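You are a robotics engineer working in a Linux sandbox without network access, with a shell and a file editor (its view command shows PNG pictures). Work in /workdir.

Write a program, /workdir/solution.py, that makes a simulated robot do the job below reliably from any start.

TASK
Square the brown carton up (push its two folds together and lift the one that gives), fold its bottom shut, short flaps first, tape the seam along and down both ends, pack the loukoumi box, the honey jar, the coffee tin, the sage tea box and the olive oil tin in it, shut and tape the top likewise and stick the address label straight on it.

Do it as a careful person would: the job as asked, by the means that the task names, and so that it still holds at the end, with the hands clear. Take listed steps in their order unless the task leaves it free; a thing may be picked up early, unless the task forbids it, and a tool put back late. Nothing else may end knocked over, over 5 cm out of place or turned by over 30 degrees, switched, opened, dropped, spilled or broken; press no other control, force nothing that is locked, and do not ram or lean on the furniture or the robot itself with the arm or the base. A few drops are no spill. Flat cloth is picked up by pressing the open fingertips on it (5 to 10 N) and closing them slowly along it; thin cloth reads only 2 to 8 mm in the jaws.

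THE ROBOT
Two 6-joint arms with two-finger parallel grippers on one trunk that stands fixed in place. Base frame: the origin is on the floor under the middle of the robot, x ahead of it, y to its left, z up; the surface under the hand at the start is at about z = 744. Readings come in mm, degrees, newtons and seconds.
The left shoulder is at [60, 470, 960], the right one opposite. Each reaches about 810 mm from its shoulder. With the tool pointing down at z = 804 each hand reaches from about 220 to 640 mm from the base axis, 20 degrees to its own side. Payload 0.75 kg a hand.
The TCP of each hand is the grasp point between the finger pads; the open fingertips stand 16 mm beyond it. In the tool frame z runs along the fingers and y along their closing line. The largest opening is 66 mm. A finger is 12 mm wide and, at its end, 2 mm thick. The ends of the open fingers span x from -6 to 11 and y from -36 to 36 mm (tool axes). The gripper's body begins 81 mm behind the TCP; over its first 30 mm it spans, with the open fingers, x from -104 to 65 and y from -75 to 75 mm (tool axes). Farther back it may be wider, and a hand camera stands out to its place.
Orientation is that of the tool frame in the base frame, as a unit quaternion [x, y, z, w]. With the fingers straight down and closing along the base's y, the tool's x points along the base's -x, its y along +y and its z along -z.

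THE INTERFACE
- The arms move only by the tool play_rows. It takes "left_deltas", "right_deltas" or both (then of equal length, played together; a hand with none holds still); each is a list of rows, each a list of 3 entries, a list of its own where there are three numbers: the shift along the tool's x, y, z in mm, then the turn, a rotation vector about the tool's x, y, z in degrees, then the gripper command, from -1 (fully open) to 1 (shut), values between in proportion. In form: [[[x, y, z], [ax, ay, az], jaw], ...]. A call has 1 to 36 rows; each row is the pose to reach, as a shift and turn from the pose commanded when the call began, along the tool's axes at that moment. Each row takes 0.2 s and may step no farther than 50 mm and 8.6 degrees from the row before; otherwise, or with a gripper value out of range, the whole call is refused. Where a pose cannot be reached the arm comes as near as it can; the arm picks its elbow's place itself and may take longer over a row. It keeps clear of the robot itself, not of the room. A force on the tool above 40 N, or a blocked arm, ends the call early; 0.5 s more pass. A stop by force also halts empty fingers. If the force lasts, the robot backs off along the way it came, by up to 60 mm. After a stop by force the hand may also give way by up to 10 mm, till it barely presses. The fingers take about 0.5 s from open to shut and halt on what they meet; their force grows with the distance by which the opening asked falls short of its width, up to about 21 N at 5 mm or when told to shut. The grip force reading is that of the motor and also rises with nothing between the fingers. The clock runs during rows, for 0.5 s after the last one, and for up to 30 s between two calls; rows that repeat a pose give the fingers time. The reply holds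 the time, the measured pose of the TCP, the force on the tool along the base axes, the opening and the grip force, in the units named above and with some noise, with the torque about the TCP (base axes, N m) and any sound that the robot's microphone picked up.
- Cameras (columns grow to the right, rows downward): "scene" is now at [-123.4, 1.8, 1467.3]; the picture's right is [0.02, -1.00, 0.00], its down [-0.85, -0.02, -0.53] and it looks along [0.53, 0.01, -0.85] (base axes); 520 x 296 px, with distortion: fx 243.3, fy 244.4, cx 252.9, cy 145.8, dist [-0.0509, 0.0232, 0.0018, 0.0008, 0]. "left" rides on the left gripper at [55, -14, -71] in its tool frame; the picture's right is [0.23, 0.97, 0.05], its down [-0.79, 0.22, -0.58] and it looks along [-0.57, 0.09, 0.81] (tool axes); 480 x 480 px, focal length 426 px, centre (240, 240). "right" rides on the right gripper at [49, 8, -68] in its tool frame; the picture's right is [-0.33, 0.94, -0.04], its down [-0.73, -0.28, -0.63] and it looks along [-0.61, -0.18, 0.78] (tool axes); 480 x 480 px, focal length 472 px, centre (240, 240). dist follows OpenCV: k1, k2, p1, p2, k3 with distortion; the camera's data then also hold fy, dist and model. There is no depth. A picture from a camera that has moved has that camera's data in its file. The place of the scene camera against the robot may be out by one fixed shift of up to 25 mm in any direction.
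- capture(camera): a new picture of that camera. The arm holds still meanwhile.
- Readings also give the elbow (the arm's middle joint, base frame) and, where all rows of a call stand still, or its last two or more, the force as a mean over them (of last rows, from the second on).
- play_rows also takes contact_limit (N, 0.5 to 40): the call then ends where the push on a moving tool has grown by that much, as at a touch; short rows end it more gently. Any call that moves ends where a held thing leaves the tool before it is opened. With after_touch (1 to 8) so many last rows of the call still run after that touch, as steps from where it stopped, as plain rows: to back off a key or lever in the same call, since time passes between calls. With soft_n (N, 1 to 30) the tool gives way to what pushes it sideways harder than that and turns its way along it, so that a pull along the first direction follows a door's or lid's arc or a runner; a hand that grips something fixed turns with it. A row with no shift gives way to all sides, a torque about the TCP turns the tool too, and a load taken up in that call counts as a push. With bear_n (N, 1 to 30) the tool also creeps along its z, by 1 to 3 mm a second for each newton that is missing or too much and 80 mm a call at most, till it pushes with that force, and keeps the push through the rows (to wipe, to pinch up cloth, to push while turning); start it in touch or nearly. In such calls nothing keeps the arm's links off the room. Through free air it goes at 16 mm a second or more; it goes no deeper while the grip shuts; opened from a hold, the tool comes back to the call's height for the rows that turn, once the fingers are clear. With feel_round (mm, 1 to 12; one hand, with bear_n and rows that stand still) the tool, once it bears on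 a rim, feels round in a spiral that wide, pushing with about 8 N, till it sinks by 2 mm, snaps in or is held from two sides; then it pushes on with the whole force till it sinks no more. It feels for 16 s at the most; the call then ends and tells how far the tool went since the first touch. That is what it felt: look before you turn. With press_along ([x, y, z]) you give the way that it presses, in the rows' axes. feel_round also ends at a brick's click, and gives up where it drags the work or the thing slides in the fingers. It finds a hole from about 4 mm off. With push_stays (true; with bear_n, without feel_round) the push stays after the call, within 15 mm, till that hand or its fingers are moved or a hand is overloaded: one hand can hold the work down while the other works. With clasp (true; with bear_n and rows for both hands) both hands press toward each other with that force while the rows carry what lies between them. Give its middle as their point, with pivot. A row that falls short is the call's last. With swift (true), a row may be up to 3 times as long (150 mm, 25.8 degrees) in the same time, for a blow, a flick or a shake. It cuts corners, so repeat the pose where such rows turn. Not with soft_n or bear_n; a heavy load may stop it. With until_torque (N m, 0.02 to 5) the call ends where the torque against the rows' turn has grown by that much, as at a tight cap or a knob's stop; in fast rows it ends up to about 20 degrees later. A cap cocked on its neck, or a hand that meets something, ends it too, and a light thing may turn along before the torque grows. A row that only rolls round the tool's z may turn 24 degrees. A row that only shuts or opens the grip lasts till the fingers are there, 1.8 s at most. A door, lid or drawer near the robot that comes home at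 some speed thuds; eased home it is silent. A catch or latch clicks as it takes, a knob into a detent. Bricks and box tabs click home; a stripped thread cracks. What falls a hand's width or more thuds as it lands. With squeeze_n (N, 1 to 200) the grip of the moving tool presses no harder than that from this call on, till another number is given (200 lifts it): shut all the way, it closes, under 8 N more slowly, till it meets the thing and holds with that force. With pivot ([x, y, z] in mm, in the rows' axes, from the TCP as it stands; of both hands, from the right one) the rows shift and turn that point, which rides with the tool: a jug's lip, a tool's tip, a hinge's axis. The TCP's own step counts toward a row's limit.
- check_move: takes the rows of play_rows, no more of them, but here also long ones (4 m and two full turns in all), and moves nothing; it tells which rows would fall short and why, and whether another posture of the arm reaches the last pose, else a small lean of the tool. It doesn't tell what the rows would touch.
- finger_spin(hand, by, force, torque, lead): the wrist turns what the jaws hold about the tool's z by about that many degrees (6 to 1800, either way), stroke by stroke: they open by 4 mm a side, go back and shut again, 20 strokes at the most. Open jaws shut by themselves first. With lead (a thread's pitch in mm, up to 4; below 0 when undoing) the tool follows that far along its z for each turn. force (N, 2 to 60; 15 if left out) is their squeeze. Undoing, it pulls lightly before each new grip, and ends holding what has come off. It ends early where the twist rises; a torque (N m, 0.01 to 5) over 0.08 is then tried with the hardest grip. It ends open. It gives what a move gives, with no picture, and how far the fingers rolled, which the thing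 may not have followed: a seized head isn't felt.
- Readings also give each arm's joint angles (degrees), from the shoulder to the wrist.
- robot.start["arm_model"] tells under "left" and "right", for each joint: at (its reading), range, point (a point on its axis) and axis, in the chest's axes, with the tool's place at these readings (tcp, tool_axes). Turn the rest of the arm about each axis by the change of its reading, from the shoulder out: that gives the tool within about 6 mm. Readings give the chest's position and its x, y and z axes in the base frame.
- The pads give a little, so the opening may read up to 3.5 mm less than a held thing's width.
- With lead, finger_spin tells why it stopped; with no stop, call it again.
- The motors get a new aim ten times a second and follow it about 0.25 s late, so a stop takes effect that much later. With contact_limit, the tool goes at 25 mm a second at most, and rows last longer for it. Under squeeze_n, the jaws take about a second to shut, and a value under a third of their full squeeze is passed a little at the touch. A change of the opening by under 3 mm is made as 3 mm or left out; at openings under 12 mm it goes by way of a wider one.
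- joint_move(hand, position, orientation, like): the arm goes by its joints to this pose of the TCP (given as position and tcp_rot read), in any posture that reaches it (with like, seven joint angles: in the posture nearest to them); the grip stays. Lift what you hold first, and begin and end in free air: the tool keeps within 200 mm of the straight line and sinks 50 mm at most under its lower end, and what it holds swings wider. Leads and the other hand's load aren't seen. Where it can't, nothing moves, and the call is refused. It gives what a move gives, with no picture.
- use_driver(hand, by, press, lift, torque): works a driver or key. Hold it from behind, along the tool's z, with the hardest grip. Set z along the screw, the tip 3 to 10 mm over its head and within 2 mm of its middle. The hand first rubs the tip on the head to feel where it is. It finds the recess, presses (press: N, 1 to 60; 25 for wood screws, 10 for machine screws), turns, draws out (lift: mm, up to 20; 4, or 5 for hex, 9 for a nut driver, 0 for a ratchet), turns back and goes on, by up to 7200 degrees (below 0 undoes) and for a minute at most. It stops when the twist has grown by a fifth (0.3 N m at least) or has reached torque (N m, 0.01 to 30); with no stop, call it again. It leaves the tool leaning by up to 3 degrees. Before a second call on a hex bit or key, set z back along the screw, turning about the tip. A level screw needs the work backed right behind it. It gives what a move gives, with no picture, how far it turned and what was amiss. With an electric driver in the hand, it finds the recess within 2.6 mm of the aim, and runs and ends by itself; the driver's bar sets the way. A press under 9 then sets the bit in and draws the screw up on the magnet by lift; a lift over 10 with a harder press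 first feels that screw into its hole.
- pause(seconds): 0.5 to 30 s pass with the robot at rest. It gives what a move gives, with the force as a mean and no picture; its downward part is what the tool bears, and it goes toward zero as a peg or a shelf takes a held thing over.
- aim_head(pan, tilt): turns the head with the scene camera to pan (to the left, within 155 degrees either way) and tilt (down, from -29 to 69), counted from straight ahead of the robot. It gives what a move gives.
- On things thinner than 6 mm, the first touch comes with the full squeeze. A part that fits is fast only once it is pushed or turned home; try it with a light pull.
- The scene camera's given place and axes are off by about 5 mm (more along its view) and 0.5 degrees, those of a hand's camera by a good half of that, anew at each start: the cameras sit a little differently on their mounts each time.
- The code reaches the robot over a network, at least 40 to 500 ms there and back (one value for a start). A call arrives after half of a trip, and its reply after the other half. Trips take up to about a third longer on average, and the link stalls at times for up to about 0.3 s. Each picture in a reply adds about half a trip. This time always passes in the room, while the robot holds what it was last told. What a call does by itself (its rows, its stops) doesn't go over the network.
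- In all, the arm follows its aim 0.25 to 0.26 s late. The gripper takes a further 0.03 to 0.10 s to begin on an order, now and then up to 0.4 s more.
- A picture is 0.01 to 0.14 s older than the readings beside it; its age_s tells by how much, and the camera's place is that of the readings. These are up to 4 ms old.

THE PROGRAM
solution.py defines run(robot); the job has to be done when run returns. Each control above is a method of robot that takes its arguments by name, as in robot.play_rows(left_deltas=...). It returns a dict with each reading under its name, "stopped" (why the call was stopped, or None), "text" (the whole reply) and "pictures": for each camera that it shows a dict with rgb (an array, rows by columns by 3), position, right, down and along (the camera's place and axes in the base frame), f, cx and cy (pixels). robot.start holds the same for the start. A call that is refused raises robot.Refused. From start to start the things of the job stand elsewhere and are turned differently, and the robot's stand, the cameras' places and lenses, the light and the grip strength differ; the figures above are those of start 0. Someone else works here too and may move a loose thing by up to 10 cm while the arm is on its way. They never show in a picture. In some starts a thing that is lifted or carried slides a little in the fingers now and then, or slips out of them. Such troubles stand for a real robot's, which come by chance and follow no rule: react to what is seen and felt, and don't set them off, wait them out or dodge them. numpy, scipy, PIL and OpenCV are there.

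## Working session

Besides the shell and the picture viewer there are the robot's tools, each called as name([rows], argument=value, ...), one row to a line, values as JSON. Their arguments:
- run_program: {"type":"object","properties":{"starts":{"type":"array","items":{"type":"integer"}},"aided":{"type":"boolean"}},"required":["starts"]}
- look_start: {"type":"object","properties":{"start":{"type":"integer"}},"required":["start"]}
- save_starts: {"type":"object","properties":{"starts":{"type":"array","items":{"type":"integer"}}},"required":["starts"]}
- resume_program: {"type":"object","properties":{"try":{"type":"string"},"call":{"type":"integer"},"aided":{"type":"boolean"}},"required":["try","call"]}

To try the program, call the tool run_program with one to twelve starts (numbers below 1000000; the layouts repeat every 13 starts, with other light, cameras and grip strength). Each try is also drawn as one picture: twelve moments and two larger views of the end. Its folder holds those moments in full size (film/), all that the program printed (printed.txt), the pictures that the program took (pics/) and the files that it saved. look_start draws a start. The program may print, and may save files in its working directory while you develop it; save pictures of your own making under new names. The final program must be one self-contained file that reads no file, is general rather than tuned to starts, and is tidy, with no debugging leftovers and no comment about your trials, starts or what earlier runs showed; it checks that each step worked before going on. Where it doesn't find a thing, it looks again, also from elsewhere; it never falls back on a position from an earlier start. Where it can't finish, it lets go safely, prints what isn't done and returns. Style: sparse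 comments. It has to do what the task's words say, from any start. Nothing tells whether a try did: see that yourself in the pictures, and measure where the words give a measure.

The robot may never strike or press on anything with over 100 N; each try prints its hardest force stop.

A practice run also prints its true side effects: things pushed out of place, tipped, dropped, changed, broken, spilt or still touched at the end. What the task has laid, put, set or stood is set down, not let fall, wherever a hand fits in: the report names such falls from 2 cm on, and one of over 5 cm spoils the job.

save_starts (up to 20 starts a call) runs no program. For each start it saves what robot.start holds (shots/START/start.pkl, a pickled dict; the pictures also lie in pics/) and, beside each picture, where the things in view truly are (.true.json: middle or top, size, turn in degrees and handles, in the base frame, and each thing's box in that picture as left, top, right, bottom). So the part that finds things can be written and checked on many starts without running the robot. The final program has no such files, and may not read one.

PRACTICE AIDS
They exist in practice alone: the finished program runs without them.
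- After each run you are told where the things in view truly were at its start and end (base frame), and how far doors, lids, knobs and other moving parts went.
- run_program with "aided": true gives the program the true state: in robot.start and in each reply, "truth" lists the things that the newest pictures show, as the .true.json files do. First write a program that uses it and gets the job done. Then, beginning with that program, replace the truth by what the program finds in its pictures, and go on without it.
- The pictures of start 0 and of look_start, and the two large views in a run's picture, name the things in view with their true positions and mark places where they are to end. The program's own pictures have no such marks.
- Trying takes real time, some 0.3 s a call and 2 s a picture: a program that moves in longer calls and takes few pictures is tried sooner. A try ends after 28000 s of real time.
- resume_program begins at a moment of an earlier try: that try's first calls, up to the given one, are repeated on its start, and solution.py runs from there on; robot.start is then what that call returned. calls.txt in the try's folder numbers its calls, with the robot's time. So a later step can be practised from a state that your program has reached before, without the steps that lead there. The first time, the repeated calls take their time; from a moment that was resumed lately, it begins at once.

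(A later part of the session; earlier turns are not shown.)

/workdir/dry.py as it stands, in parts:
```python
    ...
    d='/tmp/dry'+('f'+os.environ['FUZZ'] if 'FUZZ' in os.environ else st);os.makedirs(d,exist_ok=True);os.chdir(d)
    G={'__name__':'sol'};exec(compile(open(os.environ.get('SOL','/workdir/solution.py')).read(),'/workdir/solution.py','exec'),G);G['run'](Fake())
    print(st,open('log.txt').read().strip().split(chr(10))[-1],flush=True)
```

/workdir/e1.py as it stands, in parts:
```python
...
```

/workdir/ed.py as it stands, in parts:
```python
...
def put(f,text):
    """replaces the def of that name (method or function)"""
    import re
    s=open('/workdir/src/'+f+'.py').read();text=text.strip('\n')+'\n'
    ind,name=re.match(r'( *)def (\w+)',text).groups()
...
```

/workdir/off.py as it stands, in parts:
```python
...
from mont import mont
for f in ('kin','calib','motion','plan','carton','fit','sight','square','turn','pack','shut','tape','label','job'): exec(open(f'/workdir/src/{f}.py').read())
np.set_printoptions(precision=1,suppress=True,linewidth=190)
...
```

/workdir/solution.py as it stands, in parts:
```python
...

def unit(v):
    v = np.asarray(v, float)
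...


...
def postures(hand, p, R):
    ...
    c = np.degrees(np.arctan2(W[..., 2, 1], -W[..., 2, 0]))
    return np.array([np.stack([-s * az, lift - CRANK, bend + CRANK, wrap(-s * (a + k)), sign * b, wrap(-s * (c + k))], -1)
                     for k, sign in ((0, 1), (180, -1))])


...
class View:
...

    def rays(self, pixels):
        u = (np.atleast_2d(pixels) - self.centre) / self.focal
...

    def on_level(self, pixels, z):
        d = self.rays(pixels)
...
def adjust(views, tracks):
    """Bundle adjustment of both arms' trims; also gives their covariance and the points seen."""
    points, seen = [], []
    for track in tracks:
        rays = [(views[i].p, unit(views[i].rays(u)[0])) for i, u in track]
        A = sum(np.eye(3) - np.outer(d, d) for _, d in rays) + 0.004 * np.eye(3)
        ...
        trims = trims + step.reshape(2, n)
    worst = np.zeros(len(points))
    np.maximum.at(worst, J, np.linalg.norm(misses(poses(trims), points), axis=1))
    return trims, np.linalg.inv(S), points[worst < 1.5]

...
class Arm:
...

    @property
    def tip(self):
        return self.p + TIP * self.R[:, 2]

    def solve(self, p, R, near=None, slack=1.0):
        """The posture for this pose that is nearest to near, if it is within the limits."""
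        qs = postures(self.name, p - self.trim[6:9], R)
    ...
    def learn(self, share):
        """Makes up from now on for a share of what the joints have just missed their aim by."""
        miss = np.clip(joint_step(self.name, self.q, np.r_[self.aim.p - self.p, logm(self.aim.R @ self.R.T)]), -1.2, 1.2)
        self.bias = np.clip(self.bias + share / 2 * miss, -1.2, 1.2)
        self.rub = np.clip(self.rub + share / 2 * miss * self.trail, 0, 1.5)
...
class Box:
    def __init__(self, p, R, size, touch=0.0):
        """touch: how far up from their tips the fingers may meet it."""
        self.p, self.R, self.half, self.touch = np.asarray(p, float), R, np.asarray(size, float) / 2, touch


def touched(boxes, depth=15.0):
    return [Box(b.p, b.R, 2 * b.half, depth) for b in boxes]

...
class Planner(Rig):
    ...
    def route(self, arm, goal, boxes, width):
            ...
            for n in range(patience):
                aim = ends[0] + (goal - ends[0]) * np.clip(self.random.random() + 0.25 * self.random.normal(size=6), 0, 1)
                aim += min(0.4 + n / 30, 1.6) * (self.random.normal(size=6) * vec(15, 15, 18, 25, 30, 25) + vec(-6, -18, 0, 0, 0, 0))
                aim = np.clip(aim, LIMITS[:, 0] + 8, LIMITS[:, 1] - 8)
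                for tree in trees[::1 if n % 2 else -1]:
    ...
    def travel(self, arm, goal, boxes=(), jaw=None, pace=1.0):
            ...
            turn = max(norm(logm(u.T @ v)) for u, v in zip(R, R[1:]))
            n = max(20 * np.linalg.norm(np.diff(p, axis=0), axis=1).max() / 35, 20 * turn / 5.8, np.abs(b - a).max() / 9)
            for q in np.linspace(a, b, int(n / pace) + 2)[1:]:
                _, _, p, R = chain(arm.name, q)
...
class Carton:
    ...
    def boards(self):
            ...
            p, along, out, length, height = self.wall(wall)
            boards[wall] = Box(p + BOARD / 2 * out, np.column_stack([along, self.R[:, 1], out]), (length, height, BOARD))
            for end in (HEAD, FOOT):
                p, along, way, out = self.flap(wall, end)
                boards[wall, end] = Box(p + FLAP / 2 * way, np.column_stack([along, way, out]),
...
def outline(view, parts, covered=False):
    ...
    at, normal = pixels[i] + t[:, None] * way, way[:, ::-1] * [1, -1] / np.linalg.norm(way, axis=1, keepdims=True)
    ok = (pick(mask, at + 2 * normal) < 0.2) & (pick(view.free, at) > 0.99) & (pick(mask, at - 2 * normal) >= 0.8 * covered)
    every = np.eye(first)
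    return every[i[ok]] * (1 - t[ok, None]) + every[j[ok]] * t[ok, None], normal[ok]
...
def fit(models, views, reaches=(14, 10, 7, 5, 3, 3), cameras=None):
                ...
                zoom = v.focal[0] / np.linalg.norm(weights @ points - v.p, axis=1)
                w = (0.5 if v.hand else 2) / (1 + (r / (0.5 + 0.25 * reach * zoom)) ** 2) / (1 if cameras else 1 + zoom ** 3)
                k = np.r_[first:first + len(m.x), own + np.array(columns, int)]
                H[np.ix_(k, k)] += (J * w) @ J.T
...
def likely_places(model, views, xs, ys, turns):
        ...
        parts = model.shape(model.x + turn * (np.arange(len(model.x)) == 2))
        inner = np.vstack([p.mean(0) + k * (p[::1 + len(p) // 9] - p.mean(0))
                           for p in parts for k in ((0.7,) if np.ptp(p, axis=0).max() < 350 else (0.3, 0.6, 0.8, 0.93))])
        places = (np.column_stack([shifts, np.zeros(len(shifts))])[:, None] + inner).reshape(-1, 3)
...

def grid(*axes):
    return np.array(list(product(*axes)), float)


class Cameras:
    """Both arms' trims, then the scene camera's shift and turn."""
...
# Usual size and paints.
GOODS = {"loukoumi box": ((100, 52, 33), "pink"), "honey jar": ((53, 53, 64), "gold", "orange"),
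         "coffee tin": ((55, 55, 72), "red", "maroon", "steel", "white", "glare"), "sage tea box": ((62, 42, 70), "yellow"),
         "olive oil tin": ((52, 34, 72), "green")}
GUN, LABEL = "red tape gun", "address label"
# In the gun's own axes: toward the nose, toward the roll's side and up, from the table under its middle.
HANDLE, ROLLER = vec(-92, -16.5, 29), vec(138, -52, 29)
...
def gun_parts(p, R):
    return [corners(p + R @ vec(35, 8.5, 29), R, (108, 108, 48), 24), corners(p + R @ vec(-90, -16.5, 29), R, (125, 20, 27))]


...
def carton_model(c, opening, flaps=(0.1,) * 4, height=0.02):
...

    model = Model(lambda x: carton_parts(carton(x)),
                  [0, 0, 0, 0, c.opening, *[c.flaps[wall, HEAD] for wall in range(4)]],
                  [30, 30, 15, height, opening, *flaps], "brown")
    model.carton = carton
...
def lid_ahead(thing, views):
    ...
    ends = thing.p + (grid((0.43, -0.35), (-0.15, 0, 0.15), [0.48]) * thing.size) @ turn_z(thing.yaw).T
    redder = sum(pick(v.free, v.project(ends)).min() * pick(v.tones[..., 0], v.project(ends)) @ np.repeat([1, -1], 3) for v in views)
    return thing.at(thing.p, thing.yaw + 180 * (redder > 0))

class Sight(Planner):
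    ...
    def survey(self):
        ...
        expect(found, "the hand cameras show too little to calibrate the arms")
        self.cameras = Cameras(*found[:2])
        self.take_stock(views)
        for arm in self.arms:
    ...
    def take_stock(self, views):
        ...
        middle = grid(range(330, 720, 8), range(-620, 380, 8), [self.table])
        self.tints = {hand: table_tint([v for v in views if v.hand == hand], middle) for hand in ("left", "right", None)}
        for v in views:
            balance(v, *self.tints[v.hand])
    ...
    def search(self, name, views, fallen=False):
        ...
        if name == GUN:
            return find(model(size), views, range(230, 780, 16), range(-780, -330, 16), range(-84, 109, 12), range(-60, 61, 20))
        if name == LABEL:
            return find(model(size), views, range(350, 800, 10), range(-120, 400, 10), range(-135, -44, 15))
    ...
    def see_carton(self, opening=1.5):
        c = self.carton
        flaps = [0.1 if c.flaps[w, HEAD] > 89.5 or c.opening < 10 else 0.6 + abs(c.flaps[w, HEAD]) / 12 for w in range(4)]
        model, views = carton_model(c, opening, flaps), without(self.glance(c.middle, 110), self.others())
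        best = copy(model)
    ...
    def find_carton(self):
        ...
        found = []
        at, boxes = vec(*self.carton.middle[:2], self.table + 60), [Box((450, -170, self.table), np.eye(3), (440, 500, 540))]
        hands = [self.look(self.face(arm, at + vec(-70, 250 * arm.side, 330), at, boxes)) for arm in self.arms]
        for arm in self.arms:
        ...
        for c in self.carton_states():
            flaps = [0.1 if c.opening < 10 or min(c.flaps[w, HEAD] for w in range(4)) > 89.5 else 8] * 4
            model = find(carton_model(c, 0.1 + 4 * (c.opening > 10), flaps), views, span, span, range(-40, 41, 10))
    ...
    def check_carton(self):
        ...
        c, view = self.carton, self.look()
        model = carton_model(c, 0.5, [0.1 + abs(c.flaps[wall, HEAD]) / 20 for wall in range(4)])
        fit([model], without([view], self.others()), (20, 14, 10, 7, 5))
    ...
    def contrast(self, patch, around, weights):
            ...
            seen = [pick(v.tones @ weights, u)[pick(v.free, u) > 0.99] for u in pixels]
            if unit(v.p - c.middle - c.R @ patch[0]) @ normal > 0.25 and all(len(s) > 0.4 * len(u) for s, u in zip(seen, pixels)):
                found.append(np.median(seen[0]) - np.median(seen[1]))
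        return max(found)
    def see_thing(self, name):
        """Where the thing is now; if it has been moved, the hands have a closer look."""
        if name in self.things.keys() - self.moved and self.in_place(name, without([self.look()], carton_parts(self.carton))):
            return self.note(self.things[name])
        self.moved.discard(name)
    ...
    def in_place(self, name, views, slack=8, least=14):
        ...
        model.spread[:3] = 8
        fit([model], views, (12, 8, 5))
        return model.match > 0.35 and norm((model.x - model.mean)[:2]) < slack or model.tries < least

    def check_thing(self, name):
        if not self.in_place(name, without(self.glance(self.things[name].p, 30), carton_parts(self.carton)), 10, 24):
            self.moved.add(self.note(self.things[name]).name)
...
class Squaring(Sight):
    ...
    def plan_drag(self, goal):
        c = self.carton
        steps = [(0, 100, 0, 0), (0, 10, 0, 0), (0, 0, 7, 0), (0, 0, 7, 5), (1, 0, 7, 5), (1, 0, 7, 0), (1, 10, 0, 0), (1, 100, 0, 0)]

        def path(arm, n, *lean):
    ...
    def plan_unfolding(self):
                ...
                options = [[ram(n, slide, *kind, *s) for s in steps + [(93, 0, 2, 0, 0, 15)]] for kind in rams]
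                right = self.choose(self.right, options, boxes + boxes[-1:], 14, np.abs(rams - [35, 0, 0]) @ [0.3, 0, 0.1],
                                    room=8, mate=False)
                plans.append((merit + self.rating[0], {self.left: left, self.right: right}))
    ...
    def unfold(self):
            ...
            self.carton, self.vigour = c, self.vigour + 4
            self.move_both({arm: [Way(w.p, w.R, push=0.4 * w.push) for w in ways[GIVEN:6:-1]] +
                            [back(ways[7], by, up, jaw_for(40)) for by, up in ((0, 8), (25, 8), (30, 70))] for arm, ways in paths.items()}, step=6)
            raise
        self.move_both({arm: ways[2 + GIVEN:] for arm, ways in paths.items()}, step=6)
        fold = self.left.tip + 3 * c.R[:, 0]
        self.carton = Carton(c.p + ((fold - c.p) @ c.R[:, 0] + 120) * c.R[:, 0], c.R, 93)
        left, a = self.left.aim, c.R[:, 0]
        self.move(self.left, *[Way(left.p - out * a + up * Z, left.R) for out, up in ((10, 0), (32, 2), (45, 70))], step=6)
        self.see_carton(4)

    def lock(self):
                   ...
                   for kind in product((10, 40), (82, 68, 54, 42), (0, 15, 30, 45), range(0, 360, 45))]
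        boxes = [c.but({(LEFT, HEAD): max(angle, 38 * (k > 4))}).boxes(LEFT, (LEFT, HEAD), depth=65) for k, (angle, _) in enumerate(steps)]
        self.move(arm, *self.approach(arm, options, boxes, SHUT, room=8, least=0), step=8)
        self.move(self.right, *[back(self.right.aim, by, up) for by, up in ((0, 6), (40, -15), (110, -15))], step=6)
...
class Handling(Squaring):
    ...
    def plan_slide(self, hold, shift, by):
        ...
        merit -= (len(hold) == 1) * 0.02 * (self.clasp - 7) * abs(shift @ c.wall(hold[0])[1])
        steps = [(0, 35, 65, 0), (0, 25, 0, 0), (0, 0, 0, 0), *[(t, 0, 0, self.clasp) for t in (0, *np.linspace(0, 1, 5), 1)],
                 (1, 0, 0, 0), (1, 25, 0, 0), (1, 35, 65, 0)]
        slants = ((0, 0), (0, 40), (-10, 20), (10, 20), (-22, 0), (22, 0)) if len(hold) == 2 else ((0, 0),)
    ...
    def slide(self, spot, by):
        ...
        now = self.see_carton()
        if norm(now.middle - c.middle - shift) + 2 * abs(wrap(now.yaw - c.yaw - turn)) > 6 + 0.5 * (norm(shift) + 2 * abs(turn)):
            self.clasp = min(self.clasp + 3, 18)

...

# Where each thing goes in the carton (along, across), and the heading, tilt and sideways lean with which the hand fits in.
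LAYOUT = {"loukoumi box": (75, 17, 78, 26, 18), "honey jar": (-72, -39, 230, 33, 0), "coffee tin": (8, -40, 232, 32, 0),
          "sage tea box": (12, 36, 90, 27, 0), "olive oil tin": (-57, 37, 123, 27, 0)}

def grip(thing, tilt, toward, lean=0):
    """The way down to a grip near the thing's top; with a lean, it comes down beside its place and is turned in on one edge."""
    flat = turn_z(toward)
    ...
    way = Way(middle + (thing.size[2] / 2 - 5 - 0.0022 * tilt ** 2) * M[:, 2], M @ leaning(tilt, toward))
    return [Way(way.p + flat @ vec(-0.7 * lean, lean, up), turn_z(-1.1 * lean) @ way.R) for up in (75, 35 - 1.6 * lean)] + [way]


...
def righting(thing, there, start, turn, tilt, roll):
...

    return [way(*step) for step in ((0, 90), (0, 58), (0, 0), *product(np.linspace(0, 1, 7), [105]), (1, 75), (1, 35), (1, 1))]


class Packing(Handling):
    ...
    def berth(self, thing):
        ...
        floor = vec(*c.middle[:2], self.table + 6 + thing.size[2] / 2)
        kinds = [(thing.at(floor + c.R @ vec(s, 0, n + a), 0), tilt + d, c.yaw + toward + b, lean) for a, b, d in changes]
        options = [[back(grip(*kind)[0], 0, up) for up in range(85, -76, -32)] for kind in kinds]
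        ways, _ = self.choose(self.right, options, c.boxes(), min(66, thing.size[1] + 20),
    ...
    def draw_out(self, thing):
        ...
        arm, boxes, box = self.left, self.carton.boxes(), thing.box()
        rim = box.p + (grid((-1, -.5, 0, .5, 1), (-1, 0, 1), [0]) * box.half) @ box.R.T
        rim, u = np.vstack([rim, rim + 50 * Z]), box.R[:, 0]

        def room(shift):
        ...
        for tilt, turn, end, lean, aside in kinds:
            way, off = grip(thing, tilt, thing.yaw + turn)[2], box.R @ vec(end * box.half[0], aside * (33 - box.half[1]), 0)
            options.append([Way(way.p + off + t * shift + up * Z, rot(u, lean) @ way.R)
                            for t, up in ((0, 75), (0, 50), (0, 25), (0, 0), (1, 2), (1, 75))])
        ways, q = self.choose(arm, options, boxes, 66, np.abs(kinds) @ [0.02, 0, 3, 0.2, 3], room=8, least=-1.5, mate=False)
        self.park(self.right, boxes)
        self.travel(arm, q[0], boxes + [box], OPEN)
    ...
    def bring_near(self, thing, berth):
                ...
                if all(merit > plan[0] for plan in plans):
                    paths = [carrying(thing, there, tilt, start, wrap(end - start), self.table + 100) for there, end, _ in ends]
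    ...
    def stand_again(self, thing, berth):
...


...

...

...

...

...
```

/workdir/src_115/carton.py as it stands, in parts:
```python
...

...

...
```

```bash
cd /workdir && cp -r src src_117 && cat > t.py <<'E'
from ed import *
sub('kin','import re\n','''"""Squares up a carton, shuts and tapes its bottom, packs five goods, shuts and tapes its top and labels it.

Units are mm, degrees and newtons. Poses are true ones in the base frame, as found by the calibration."""
import re
''')
sub('kin','''    return np.array([np.stack([-s * az, lift - CRANK, bend + CRANK, wrap(-s * (a + k)), sign * b, wrap(-s * (c + k))], -1)
''','''    upper = -s * az, lift - CRANK, bend + CRANK
    return np.array([np.stack([*upper, wrap(-s * (a + k)), sign * b, wrap(-s * (c + k))], -1)
''')
cut('calib','on_level')
put('calib','''    def ray(self, pixel):
        return unit(self.R @ np.r_[(pixel - self.centre) / self.focal, 1])
'''.replace('def ray(','def rays('))
sub('calib','def rays(','def ray(')
sub('calib','unit(views[i].rays(u)[0])','views[i].ray(u)')
sub('calib','; also gives their covariance and the points seen.','; also gives their covariance.')
sub('calib','''    worst = np.zeros(len(points))
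    np.maximum.at(worst, J, np.linalg.norm(misses(poses(trims), points), axis=1))
    return trims, np.linalg.inv(S), points[worst < 1.5]''','''    return trims, np.linalg.inv(S)''')
sub('sight','''        self.cameras = Cameras(*found[:2])
''','''        self.cameras = Cameras(*found)
        self.cameras.place(views)
''')
sub('motion','''        miss = np.clip(joint_step(self.name, self.q, np.r_[self.aim.p - self.p, logm(self.aim.R @ self.R.T)]), -1.2, 1.2)
''','''        gap = np.r_[self.aim.p - self.p, logm(self.aim.R @ self.R.T)]
        miss = np.clip(joint_step(self.name, self.q, gap), -1.2, 1.2)
''')
sub('plan','''                aim = ends[0] + (goal - ends[0]) * np.clip(self.random.random() + 0.25 * self.random.normal(size=6), 0, 1)
                aim += min(0.4 + n / 30, 1.6) * (self.random.normal(size=6) * vec(15, 15, 18, 25, 30, 25) + vec(-6, -18, 0, 0, 0, 0))
''','''                share = np.clip(self.random.random() + 0.25 * self.random.normal(size=6), 0, 1)
                detour = self.random.normal((-6, -18, 0, 0, 0, 0), (15, 15, 18, 25, 30, 25))
                aim = ends[0] + (goal - ends[0]) * share + min(0.4 + n / 30, 1.6) * detour
''')
sub('plan','''            n = max(20 * np.linalg.norm(np.diff(p, axis=0), axis=1).max() / 35, 20 * turn / 5.8, np.abs(b - a).max() / 9)
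''','''            shift = np.linalg.norm(np.diff(p, axis=0), axis=1).max()
            n = max(20 * shift / 35, 20 * turn / 5.8, np.abs(b - a).max() / 9)
''')
sub('carton','''            boards[wall] = Box(p + BOARD / 2 * out, np.column_stack([along, self.R[:, 1], out]), (length, height, BOARD))
''','''            boards[wall] = Box(p + BOARD / 2 * out, np.column_stack([along, self.R[:, 1], out]),
                               (length, height, BOARD))
''')
sub('carton','''    toppled = False  # DEV

''','')
sub('fit','''    ok = (pick(mask, at + 2 * normal) < 0.2) & (pick(view.free, at) > 0.99) & (pick(mask, at - 2 * normal) >= 0.8 * covered)
''','''    outside, inside = pick(mask, at + 2 * normal), pick(mask, at - 2 * normal)
    ok = (outside < 0.2) & (inside >= 0.8 * covered) & (pick(view.free, at) > 0.99)
''')
sub('fit','''                w = (0.5 if v.hand else 2) / (1 + (r / (0.5 + 0.25 * reach * zoom)) ** 2) / (1 if cameras else 1 + zoom ** 3)
''','''                trust = (0.5 if v.hand else 2) / (1 if cameras else 1 + zoom ** 3)
                w = trust / (1 + (r / (0.5 + 0.25 * reach * zoom)) ** 2)
''')
sub('fit','''        inner = np.vstack([p.mean(0) + k * (p[::1 + len(p) // 9] - p.mean(0))
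                           for p in parts for k in ((0.7,)''','''        inner = np.vstack([p.mean(0) + k * (p[::1 + len(p) // 9] - p.mean(0)) for p in parts
                           for k in ((0.7,)''')
sub('fit','''GOODS = {"loukoumi box": ((100, 52, 33), "pink"), "honey jar": ((53, 53, 64), "gold", "orange"),
         "coffee tin": ((55, 55, 72), "red", "maroon", "steel", "white", "glare"), "sage tea box": ((62, 42, 70), "yellow"),
''','''GOODS = {"loukoumi box": ((100, 52, 33), "pink"),
         "honey jar": ((53, 53, 64), "gold", "orange"),
         "coffee tin": ((55, 55, 72), "red", "maroon", "steel", "white", "glare"),
         "sage tea box": ((62, 42, 70), "yellow"),
''')
sub('fit','''(108, 108, 48), 24), corners(''','''(108, 108, 48), 24),
            corners(''')
sub('sight','''    redder = sum(pick(v.free, v.project(ends)).min() * pick(v.tones[..., 0], v.project(ends)) @ np.repeat([1, -1], 3) for v in views)
    return thing.at(thing.p, thing.yaw + 180 * (redder > 0))''','''    red = sum(pick(v.free, v.project(ends)).min() * pick(v.tones[..., 0], v.project(ends)) for v in views)
    return thing.at(thing.p, thing.yaw + 180 * (red[:3].sum() > red[3:].sum()))''')
sub('sight','''        self.tints = {hand: table_tint([v for v in views if v.hand == hand], middle) for hand in ("left", "right", None)}
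''','''        self.tints = {hand: table_tint([v for v in views if v.hand == hand], middle) for hand in (*SIDE, None)}
''')
sub('sight','''range(-780, -330, 16), range(-84, 109, 12), range(-60, 61, 20))''','''range(-780, -330, 16),
                        turns=range(-84, 109, 12), spins=range(-60, 61, 20))''')
sub('sight','''        flaps = [0.1 if c.flaps[w, HEAD] > 89.5 or c.opening < 10 else 0.6 + abs(c.flaps[w, HEAD]) / 12 for w in range(4)]
''','''        flaps = [0.1 if angle > 89.5 or c.opening < 10 else 0.6 + abs(angle) / 12 for angle in c.head]
''')
sub('sight','min(c.flaps[w, HEAD] for w in range(4)) > 89.5','min(c.head) > 89.5')
sub('sight','[0.1 + abs(c.flaps[wall, HEAD]) / 20 for wall in range(4)]','[0.1 + abs(angle) / 20 for angle in c.head]')
sub('fit','''    model = Model(lambda x: carton_parts(carton(x)),
                  [0, 0, 0, 0, c.opening, *[c.flaps[wall, HEAD] for wall in range(4)]],
''','''    model = Model(lambda x: carton_parts(carton(x)), [0, 0, 0, 0, c.opening, *c.head],
''')
sub('carton','''    @property
    def yaw(self):''','''    @property
    def head(self):
        return [self.flaps[wall, HEAD] for wall in range(4)]

    @property
    def yaw(self):''')
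sub('sight','''        at, boxes = vec(*self.carton.middle[:2], self.table + 60), [Box((450, -170, self.table), np.eye(3), (440, 500, 540))]
''','''        at = vec(*self.carton.middle[:2], self.table + 60)
        boxes = [Box((450, -170, self.table), np.eye(3), (440, 500, 540))]
''')
sub('sight','''            if unit(v.p - c.middle - c.R @ patch[0]) @ normal > 0.25 and all(len(s) > 0.4 * len(u) for s, u in zip(seen, pixels)):
''','''            facing = unit(v.p - c.middle - c.R @ patch[0]) @ normal > 0.25
            if facing and all(len(s) > 0.4 * len(u) for s, u in zip(seen, pixels)):
''')
sub('sight','''        if name in self.things.keys() - self.moved and self.in_place(name, without([self.look()], carton_parts(self.carton))):
''','''        if name in self.things.keys() - self.moved and self.in_place(name, [self.look()]):
''')
sub('sight','''        fit([model], views, (12, 8, 5))
''','''        fit([model], without(views, carton_parts(self.carton)), (12, 8, 5))
''')
sub('sight','without(self.glance(self.things[name].p, 30), carton_parts(self.carton)), 10, 24)','self.glance(self.things[name].p, 30), 10, 24)')
sub('square','(0, 0, 7, 5), (1, 0, 7, 5),','(0, 0, 7, 5),\n                 (1, 0, 7, 5),')
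sub('square','''boxes + boxes[-1:], 14, np.abs(rams - [35, 0, 0]) @ [0.3, 0, 0.1],
                                    room=8, mate=False)''','''boxes + boxes[-1:], 14,
                                    np.abs(rams - [35, 0, 0]) @ [0.3, 0, 0.1], room=8, mate=False)''')
sub('square','''            self.move_both({arm: [Way(w.p, w.R, push=0.4 * w.push) for w in ways[GIVEN:6:-1]] +
                            [back(ways[7], by, up, jaw_for(40)) for by, up in ((0, 8), (25, 8), (30, 70))] for arm, ways in paths.items()}, step=6)
''','''            self.move_both({arm: [Way(w.p, w.R, push=0.4 * w.push) for w in ways[GIVEN:6:-1]]
                            + [back(ways[7], by, up, jaw_for(40)) for by, up in ((0, 8), (25, 8), (30, 70))]
                            for arm, ways in paths.items()}, step=6)
''')
sub('square','''        self.move(self.left, *[Way(left.p - out * a + up * Z, left.R) for out, up in ((10, 0), (32, 2), (45, 70))], step=6)
''','''        away = [Way(left.p - out * a + up * Z, left.R) for out, up in ((10, 0), (32, 2), (45, 70))]
        self.move(self.left, *away, step=6)
''')
sub('square','''depth=65) for k, (angle, _) in enumerate(steps)]''','''depth=65)
                 for k, (angle, _) in enumerate(steps)]''')
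sub('turn','''(0, 0, 0, 0), *[(t, 0, 0, self.clasp)''','''(0, 0, 0, 0),
                 *[(t, 0, 0, self.clasp)''')
sub('turn','''        if norm(now.middle - c.middle - shift) + 2 * abs(wrap(now.yaw - c.yaw - turn)) > 6 + 0.5 * (norm(shift) + 2 * abs(turn)):
''','''        missing = norm(now.middle - c.middle - shift) + 2 * abs(wrap(now.yaw - c.yaw - turn))
        if missing > 6 + norm(shift) / 2 + abs(turn):
''')
sub('pack','''# Where each thing goes in the carton (along, across), and the heading, tilt and sideways lean with which the hand fits in.
LAYOUT = {"loukoumi box": (75, 17, 78, 26, 18), "honey jar": (-72, -39, 230, 33, 0), "coffee tin": (8, -40, 232, 32, 0),
          "sage tea box": (12, 36, 90, 27, 0), "olive''','''# Each thing's place in the carton (along, across), and the heading, tilt and sideways lean with which the hand fits in.
LAYOUT = {"loukoumi box": (75, 17, 78, 26, 18),
          "honey jar": (-72, -39, 230, 33, 0),
          "coffee tin": (8, -40, 232, 32, 0),
          "sage tea box": (12, 36, 90, 27, 0),
          "olive''')
sub('pack',"with a lean, it comes down beside its place and is turned in on one edge.","with a lean, the thing is turned into its place on one edge.")
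sub('pack','''    return [Way(way.p + flat @ vec(-0.7 * lean, lean, up), turn_z(-1.1 * lean) @ way.R) for up in (75, 35 - 1.6 * lean)] + [way]
''','''    beside = Way(way.p + flat @ vec(-0.7 * lean, lean, 0), turn_z(-1.1 * lean) @ way.R)
    return [back(beside, 0, 75), back(beside, 0, 35 - 1.6 * lean), way]
''')
sub('pack','''    return [way(*step) for step in ((0, 90), (0, 58), (0, 0), *product(np.linspace(0, 1, 7), [105]), (1, 75), (1, 35), (1, 1))]
''','''    over = [way(t, 105) for t in np.linspace(0, 1, 7)]
    return [way(0, up) for up in (90, 58, 0)] + over + [way(1, up) for up in (75, 35, 1)]
''')
sub('pack','''c.yaw + toward + b, lean) for a, b, d in changes]''','''c.yaw + toward + b, lean)
                 for a, b, d in changes]''')
sub('pack','''            way, off = grip(thing, tilt, thing.yaw + turn)[2], box.R @ vec(end * box.half[0], aside * (33 - box.half[1]), 0)
''','''            way = grip(thing, tilt, thing.yaw + turn)[2]
            off = box.R @ vec(end * box.half[0], aside * (33 - box.half[1]), 0)
''')
sub('pack','''[0.02, 0, 3, 0.2, 3], room=8''','''[0.02, 0, 3, 0.2, 3],
                              room=8''')
sub('pack','''self.table + 100) for there, end, _ in ends]''','''self.table + 100)
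                             for there, end, _ in ends]''')
sub('pack','''                plans.append((self.rating[0] - flip * (thing.name in CYLINDERS), arm, plan, ends[paths.index(plan[0])][0]))
''','''                merit = self.rating[0] - flip * (thing.name in CYLINDERS)
                plans.append((merit, arm, plan, ends[paths.index(plan[0])][0]))
''')
sub('shut',"as the hand rolls, the other draws that wall's flap in.","as the hand rolls, the other draws its flap in.")
sub('shut','''    return Way(at - R @ vec(2 - 6 * flip, -outer * (gape / 2 + 2), TIP), R, jaw_for(gape), 3 * yields * inward - push * Z)
''','''    fingertip = vec(2 - 6 * flip, -outer * (gape / 2 + 2), TIP)
    return Way(at - R @ fingertip, R, jaw_for(gape), 3 * yields * inward - push * Z)
''')
sub('shut','''for angle in FOLDING] for lean in product((38''','''for angle in FOLDING]
                   for lean in product((38''')
sub('shut','''depth=45) for angle in FOLDING[1:]]''','''depth=45)
                               for angle in FOLDING[1:]]''')
sub('shut','''roll)) for away, up in ((40, 80), (30, 10), (9, 10))]
                   for tilt, roll''','''roll))
                    for away, up in ((40, 80), (30, 10), (9, 10))] for tilt, roll''')
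sub('shut','''(88, 32, last), (88, 32, last), (70, 32, 7, 58, 4),
                                   (45, 42, 5, 84, 10, 15), (20, 62, 5, 112, 15, 25), (0, 66, 10, 118, 17, 33))]
''','''(88, 32, last), (88, 32, last))]
        leave = [(98, *s) for s in ((70, 32, 7, 58, 4), (45, 42, 5, 84, 10, 15), (20, 62, 5, 112, 15, 25),
                                    (0, 66, 10, 118, 17, 33))]
''')
sub('shut','for s in press + fold]','for s in press + fold + leave]')
sub('tape',"From the gun's place up till it hangs from the jaws, and down; it turns in them while its nose rests on the table.","Up from the gun's place till it hangs from the jaws, and down; it turns in them, its nose on the table.")
sub('tape','''(0, 0, 0, first, 0), (80, 0, 0, (first + 45) / 2, swing / 2),
                 (156, 0, 0, 45, swing), (206, 0, .4, 28, swing), (246, 0, 1, 0, swing),
                 (246, 0, .3, 50, swing), (160, -5, 0, 50, swing), (95, 22, 0, (first + 50) / 2, swing / 2))
        return [Way(nose - (186 + first / 3 + draw) * turn_z(home.yaw + turn)[:, 0] + (up + 8 - first / 11) * Z + share * near,
''','''(0, 0, 0, first, 0),
                 (80, 0, 0, (first + 45) / 2, swing / 2), (156, 0, 0, 45, swing), (206, 0, .4, 28, swing),
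                 (246, 0, 1, 0, swing),
                 (246, 0, .3, 50, swing), (160, -5, 0, 50, swing), (95, 22, 0, (first + 50) / 2, swing / 2))
        hold = vec(-186 - first / 3, 0, 8 - first / 11)
        return [Way(nose + turn_z(home.yaw + turn) @ (hold + vec(-draw, 0, up)) + share * near,
''')
sub('tape','''        self.gun_ways, q = self.choose(arm, options, self.carton.boxes(), 66, np.abs(kinds - [0, 30, 0]) @ [0.02, 0.07, 0.15])
''','''        costs = np.abs(kinds - [0, 30, 0]) @ [0.02, 0.07, 0.15]
        self.gun_ways, q = self.choose(arm, options, self.carton.boxes(), 66, costs)
''')
sub('tape','''-less, 0] for s, n, less in product((170, 230), (0, -50, -100), (10, 25))]
        options = [[self.gun_way(g[:3], *g[3:]) for g in (*np.linspace(now, via, 6)[1:], *np.linspace(via, goal, 6)[1:])]
                   for via in vias]''','''-less, 0]
                for s, n, less in product((170, 230), (0, -50, -100), (10, 25))]
        options = [[self.gun_way(g[:3], *g[3:]) for leg in ((now, via), (via, goal)) for g in np.linspace(*leg, 6)[1:]]
                   for via in vias]''')
sub('tape','''* c.R[:, 0], leaning(tilt, c.yaw + skew, roll),
                           push=-push * Z) for up, push in''','''* c.R[:, 0],
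                           leaning(tilt, c.yaw + skew, roll), push=-push * Z)
                    for up, push in''')
sub('tape','''[1, -0.5, 0]) for s, z, n in patches]''','''[1, -0.5, 0])
                  for s, z, n in patches]''')
sub('label','''        options = [[pinch(self.label_place(side) + (57 - 96 * cosd(slope)) * a + (96 * sind(slope) + up) * Z, a, dip, *hold)
''','''        options = [[pinch(self.label_place(side) + (57 - 96 * cosd(slope)) * a + (96 * sind(slope) + up) * Z,
                          a, dip, *hold)
''')
sub('label','''        options = [[pinch(at + s * u + z * Z, u, dip + more, *hold) for s, z, more in
                    ((-50, 50 * sind(dip), 0), (-25, 25 * sind(dip), 0), (0, 0, 0), (4, 25, 8), (25, 65, 15), (45, 130, 15))]
''','''        peel = (0, 0, 0), (4, 25, 8), (25, 65, 15), (45, 130, 15)
        options = [[pinch(at + s * u + z * Z, u, dip + more, *hold)
                    for s, z, more in ((-50, 50 * sind(dip), 0), (-25, 25 * sind(dip), 0), *peel)]
''')
sub('label','''            self.move(left, *[back(left.aim, 0, 7, jaw_for(16))] * 4, back(left.aim, 60, 0), back(left.aim, 90, 70), step=7)
''','''            opened = [back(left.aim, 0, 7, jaw_for(16))] * 4
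            self.move(left, *opened, back(left.aim, 60, 0), back(left.aim, 90, 70), step=7)
''')
sub('job','''        rim = np.vstack([b.p + (grid((-1, -.5, 0, .5, 1), (-1, 0, 1), [0]) * b.half) @ b.R.T for b in c.boxes()]) - c.middle
''','''        rim = np.vstack([b.rim() for b in c.boxes()]) - c.middle
''')
sub('pack','''        rim = box.p + (grid((-1, -.5, 0, .5, 1), (-1, 0, 1), [0]) * box.half) @ box.R.T
        rim, u = np.vstack([rim, rim + 50 * Z]), box.R[:, 0]
''','''        rim, u = np.vstack([box.rim(), box.rim() + 50 * Z]), box.R[:, 0]
''')
sub('plan',''' / 2, touch
''',''' / 2, touch

    def rim(self):
        return self.p + (grid((-1, -.5, 0, .5, 1), (-1, 0, 1), [0]) * self.half) @ self.R.T
''')
cut('fit','grid')
sub('kin','def unit(v):','''def grid(*axes):
    return np.array(list(product(*axes)), float)


def unit(v):''')
sub('job','''            if stretch < 740 and all(self.table_at(k.p + k.R @ vec(s, -55, 0)) > 8 for s in (-130, 80, 290)) and self.free_slide(k):
''','''            feet = [k.p + k.R @ vec(s, -55, 0) for s in (-130, 80, 290)]
            if stretch < 740 and all(self.table_at(p) > 8 for p in feet) and self.free_slide(k):
''')
sub('job','''all(self.carton.flaps[wall, HEAD] > (30, 60)[wall % 2] for wall in range(4))''','''all(self.carton.head > vec(30, 60, 30, 60))''')
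import re
for f in ('shut','job'):
    s=open(f'src/{f}.py').read();s=re.sub(r'\.flaps\[(\w+), HEAD\]',r'.head[\1]',s);open(f'src/{f}.py','w').write(s)
E
python3 t.py && ./mkf && awk 'length>120 {print NR": "$0}' solution.py; grep -n -B1 -A1 -P '^\s*$' solution.py >/dev/null; python3 - <<'E'
import re
s=open('/workdir/solution.py').read()
for m in re.finditer(r'\n\n\n\n|\n\n\n +\S|[^\n]\n\n?(def|class) ',s): print(s[:m.start()].count('\n'),repr(s[m.start()-30:m.end()+30]))
E
cp /tmp/dryf30/log.txt /tmp/old30.txt; cp /tmp/dryf31/log.txt /tmp/old31.txt; ./mk e1.py; ./fuzz 30 31; for k in 30 31; do diff <(sed -E 's/ [0-9]+s$//' /tmp/old$k.txt) <(sed -E 's/ [0-9]+s$//' /tmp/dryf$k/log.txt) | wc -l; done
```

```text
2563 solution.py
2511:         self.play({arm: [(Way(p + arm.trim[6:9], R, arm.aim.jaw if jaw is None else jaw), goal, arm.trail, (p, R))]}, {})
299 '------------------------ motion\n\nclass Trouble(Exception):\n    """A s'
514 '---------------------- planning\n\nclass Box:\n    def __init__(self, p,'
1083 '3, 3))) == 0)\n    return views\n\n\n\nclass Cameras:\n    """Both arm'
1940 'is no way to pack the {name}")\n\n\n\n\n# ---------------------------'
2088 '------------------------ taping\n\nclass Taping(Shutting):\n    def gun_'
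2214 '--------------------- the label\n\ndef pinch(at, along, dip, skew, fl'
0
0
```

```bash
cd /workdir && awk 'length>120{print FILENAME": "FNR": "length}' src/*.py; grep -n -B4 "^class Cameras" src/fit.py; tail -5 src/pack.py | cat -A | cut -c1-100; wc -l src/*.py; cat mkf; cat mk
```

```text
src/dev.py: 24: 147
src/dev.py: 25: 147
src/dev.py: 41: 124
src/dev.py: 55: 161
src/dev.py: 58: 154
src/dev.py: 70: 202
src/dev.py: 85: 124
src/dev.py: 86: 210
src/dev.py: 89: 218
src/dev.py: 91: 131
src/dev.py: 112: 254
src/dev.py: 113: 126
src/dev.py: 116: 135
src/dev.py: 117: 131
src/dev.py: 122: 125
src/dev.py: 123: 126
src/dev.py: 130: 138
src/dev.py: 135: 166
src/dev.py: 136: 198
src/dev.py: 137: 232
src/dev.py: 141: 231
src/dev.py: 175: 269
src/dev0.py: 52: 125
src/dev0.py: 60: 129
src/dev0.py: 66: 166
src/dev0.py: 73: 157
src/job.py: 178: 121
218-    return views
219-
220-
221-
222:class Cameras:
                return self.carry(self.right, thing, plan, thing.size[1], 66, thing.size[1] + 12)$
            self.bring_near(thing, berth)$
        raise Trouble(f"there is no way to pack the {name}")$
$
$
   148 src/calib.py
   111 src/carton.py
   176 src/dev.py
    96 src/dev0.py
   315 src/fit.py
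   231 src/job.py
   149 src/kin.py
   122 src/label.py
   216 src/motion.py
   195 src/pack.py
   243 src/plan.py
   146 src/shut.py
   310 src/sight.py
   140 src/square.py
   130 src/tape.py
   125 src/turn.py
  2853 total
#!/bin/bash
cd /workdir; cat src/{kin,calib,motion,plan,carton,fit,sight,square,turn,pack,shut,tape,label,job}.py | grep -v -e '# DEV' -e '^ *self.spy()' -e '^ *self.debug(' > solution.py; python3 -m py_compile solution.py; wc -l solution.py
#!/bin/bash
cd /workdir; cat src/{kin,calib,motion,plan,carton,fit,sight,square,turn,pack,shut,tape,label,job,dev}.py ph.py "$@" > solution.py; python3 -m py_compile solution.py
```

```bash
cd /workdir && cat src/job.py
```

```text
class Job(Labelling):
    def attempt(self, step, *args, tries=6):
        """Does the step, anew after a mishap.

        Where it finds no room, the hands may pass closer to things; where a mishap recurs, they take other paths."""
        mishaps = self.mishaps = []
        self.lenience = self.whim = 0
        while True:
            try:
                if mishaps:
                    self.let_go()
                    self.find_carton()
                return step(*args)
            except Trouble as why:
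                mishaps.append(re.sub(r"\d", "", str(why)))
                if len(mishaps) == tries:
                    raise
                print(f"Once more, as {why}.")
                self.lenience += 3 * mishaps[-1].startswith("there is no")
                self.whim += 2 * (mishaps[-1] in mishaps[:-1] and "slipped" not in mishaps[-1])

    def let_go(self):
        """Puts back what the hands hold, but for the label, and takes them out of the way."""
        boxes = [box for c in self.carton_states() for box in c.boxes()]
        for arm in self.arms:
            if arm is self.right and self.gun and arm.width > 15:
                self.withdraw(arm, boxes)
                self.put_gun_back()
            arm.load, arm.push_at, arm.held = 0.0, np.zeros(3), label_balls(self.label if arm is self.left else None)
            if not arm.held:
                self.jaws(arm, jaw_for(arm.width + 12), squeeze_n=200)
            self.withdraw(arm, boxes)
        self.gun = None
        for arm in self.arms:
            self.park(arm, boxes, None if arm.held else OPEN)

    def best_place(self, places, steps, fair, patience=40):
        """Of these places, each with a cost, the one at which the steps can be done best."""
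        found = []
        for cost, place in sorted(places, key=lambda place: place[0])[:10 * patience]:
            if len(found) >= patience or any(merit > fair - cost for merit, _ in found):
                break
            with suppress(Trouble):
                rehearsal = Rehearsal(self, self.carton)
                steps(rehearsal, place)
                found.append((rehearsal.merit - cost, place))
        expect(found, "there is no room to work on the carton")
        self.rating = max(found, key=lambda f: f[0])
        return self.rating[1]

    def free_slide(self, goal):
        """Whether the carton can be slid there without meeting anything."""
        c = self.carton
        rim = np.vstack([b.rim() for b in c.boxes()]) - c.middle
        path = np.array([c.middle + t * (goal.middle - c.middle) + rim @ turn_z(t * wrap(goal.yaw - c.yaw)).T
                         for t in np.linspace(0, 1, 5)])
        gaps = np.array([distance(path, [b]).min(1) for b in self.obstacles() if b is not PLATFORM])
        return (gaps >= np.minimum(gaps[:, :1] - 1, 15)).all() and path[-1, :, 0].min() > 165

    def place_for_squaring(self):
        c, places = self.carton, []
        for dx, dy, yaw in product(range(-140, 141, 20), range(-120, 121, 20), (c.yaw, -84, -93, -102)):
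            k = c.moved(c.middle + vec(dx, dy, 0), turn_z(yaw - c.yaw))
            stretch = norm(k.p - 120 * k.R[:, 0] - shoulder("left"))
            feet = [k.p + k.R @ vec(s, -55, 0) for s in (-130, 80, 290)]
            if stretch < 740 and all(self.table_at(p) > 8 for p in feet) and self.free_slide(k):
                away = np.hypot(dx, dy) + 3 * abs(yaw - c.yaw)
                places.append((1.5 * (away > 0) + 0.015 * away + 0.05 * max(stretch - 660, 0) + 0.1 * abs(yaw + 92), k))

        def steps(job, place):
            job.carton = place
            job.unfold()
            job.lock()
            if not np.allclose(place.p, c.p):
                self.plan_drag(place)

        return self.best_place(places, steps, -15.5)

    def at_best_spot(self, steps, near=(390, -160), patience=4):
        """Does the steps at the spot for the standing carton where they go best."""
        spots = []
        for x, y in product(range(340, 541, 25), range(-100, -301, -25)):
            p = vec(x, y, self.table + 30)
            room, edge = distance(p, sum(self.room.values(), [])), self.table_at(p)
            if edge > 95:
                spots.append((0.05 * norm(p[:2] - near) + 0.3 * max(180 - room, 0) + 0.15 * max(145 - edge, 0), p))
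        return steps(self, self.attempt(self.best_place, spots, steps, 0, patience))

    def square_up(self):
        for _ in range(5 * (self.carton.opening < 10)):
            goal = self.place_for_squaring()
            if np.allclose(goal.p, self.carton.p):
                break
            self.drag(goal)
        if self.carton.opening < 68:
            self.unfold()
            self.lock()

    def fold(self, spot):
        if self.carton.lying:
            self.stand_up(spot)
            self.fold_left_flap()
            self.let_go_of_flap()
        else:
            self.place(spot)
        if self.carton.head[FRONT] < 42:
            self.fold_flaps()
        expect(all(self.carton.head > vec(30, 60, 30, 60)), "the flaps are not all folded in")

    def tape(self, spot, slack):
        """The farther to the right the carton stands, the more it is turned to spare the right wrist."""
        spare = max(-175 - spot[1], 0) / 12 + self.lenience
        self.place(spot, max(slack - 3 * spare, 10), FACING - spare)
        self.lay_strip()

    def turn_over(self, spot):
        if self.carton.stand > 100:
            self.place(spot, 35)
            self.lay_over()

    def set_upright(self, spot):
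        if self.carton.lying:
            self.stand_up(spot)
            self.let_go_of_flap()
        self.place(spot, 30)

    def pack_at(self, spot, name):
        self.see_carton()
        self.place(spot, 30)
        self.pack(name)

    def shut(self, spot):
        self.attempt(self.fold, spot)
        self.attempt(self.tape, spot, 30)

    def tape_other_end(self, spot):
        self.carton = self.carton.half_turned()
        self.attempt(self.tape, spot, 12)
        self.attempt(self.turn_over, spot)

    def fill(self, spot):
        self.attempt(self.set_upright, spot)
        for name in GOODS:
            self.attempt(self.pack_at, spot, name)
        self.clasp = max(self.clasp, 11)

    def address(self, spot):
        self.attempt(self.place, spot)
        self.attempt(self.press_label, self.attempt(self.lay_label), tries=3)


class Rehearsal(Job):
    """Plans the steps without moving, to rate a place for the carton."""

    leeway = 0.0

    def __init__(self, job, carton):
        vars(self).update(vars(job), carton=carton, room=dict(job.room), things=dict(job.things), moved=set(),
                          merit=0.0, ratings={})
        self.left, self.right = self.arms = copy(job.left), copy(job.right)
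        for arm in self.arms:
            self.travel(arm, arm.solve(vec(330, 480 * arm.side, 1040), DOWN))

    def attempt(self, step, *args, **how):
        return step(*args)

    def choose(self, *args, **how):
        ways, q = super().choose(*args, **how)
        self.ratings[tuple(q[0])] = self.rating[0] - 1.5
        self.merit += how.get("here", False) * self.rating[0]
        return ways, q

    def travel(self, arm, goal, boxes=(), jaw=None, pace=1.0):
        self.merit += self.ratings.get(tuple(goal), 0)
        _, _, p, R = chain(arm.name, goal)
        self.play({arm: [(Way(p + arm.trim[6:9], R, arm.aim.jaw if jaw is None else jaw), goal, arm.trail, (p, R))]}, {})

    def play(self, rows, options):
        for arm, r in rows.items():
            arm.aim, arm.aim_q, arm.trail, arm.sent = r[-1]
            arm.p, arm.R, arm.width = arm.aim.p, arm.aim.R, 33 * (1 - arm.aim.jaw)

    def grasp(self, arm, name, width, *args):
        self.jaws(arm, jaw_for(width))

    def see_carton(self, *args, **how):
        return self.carton

    def see_thing(self, name):
        return self.note(self.things[name])

    def confirm(self, *args):
        return np.zeros(3)

    def see_gun(self):
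        self.hang_gun(*hanging(*USUAL_HANG))

    def see_label(self, *args):
        return np.zeros(3), 0.0

    def check_carton(self, *args):
        pass

    resume = check_thing = check_strip = check_carton
    spy = check_strip  # DEV


STEPS = {"finding the things": Job.survey,
         "squaring the carton up": lambda job: job.attempt(job.square_up),
         "shutting and taping its bottom": lambda job: job.at_best_spot(Job.shut),
         "taping the bottom's other end": lambda job: job.at_best_spot(Job.tape_other_end),
         "packing": lambda job: job.at_best_spot(Job.fill, (420, -230), 1),
         "shutting and taping its top": lambda job: job.at_best_spot(Job.shut),
         "taping the top's other end": lambda job: job.at_best_spot(Job.tape_other_end),
         "sticking the label on straight": lambda job: job.at_best_spot(Job.address, job.carton.middle[:2])}


def run(robot):
    job, to_do = Job(robot), list(STEPS)
    try:
        while to_do:
            STEPS[to_do[0]](job)
            del to_do[0]
    except Trouble as why:
        print(f"Stopped, as {why}. Not done: {', '.join(to_do)}.")
        job.label = None
    for _ in range(3):
        with suppress(Trouble):
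            return job.let_go()
```

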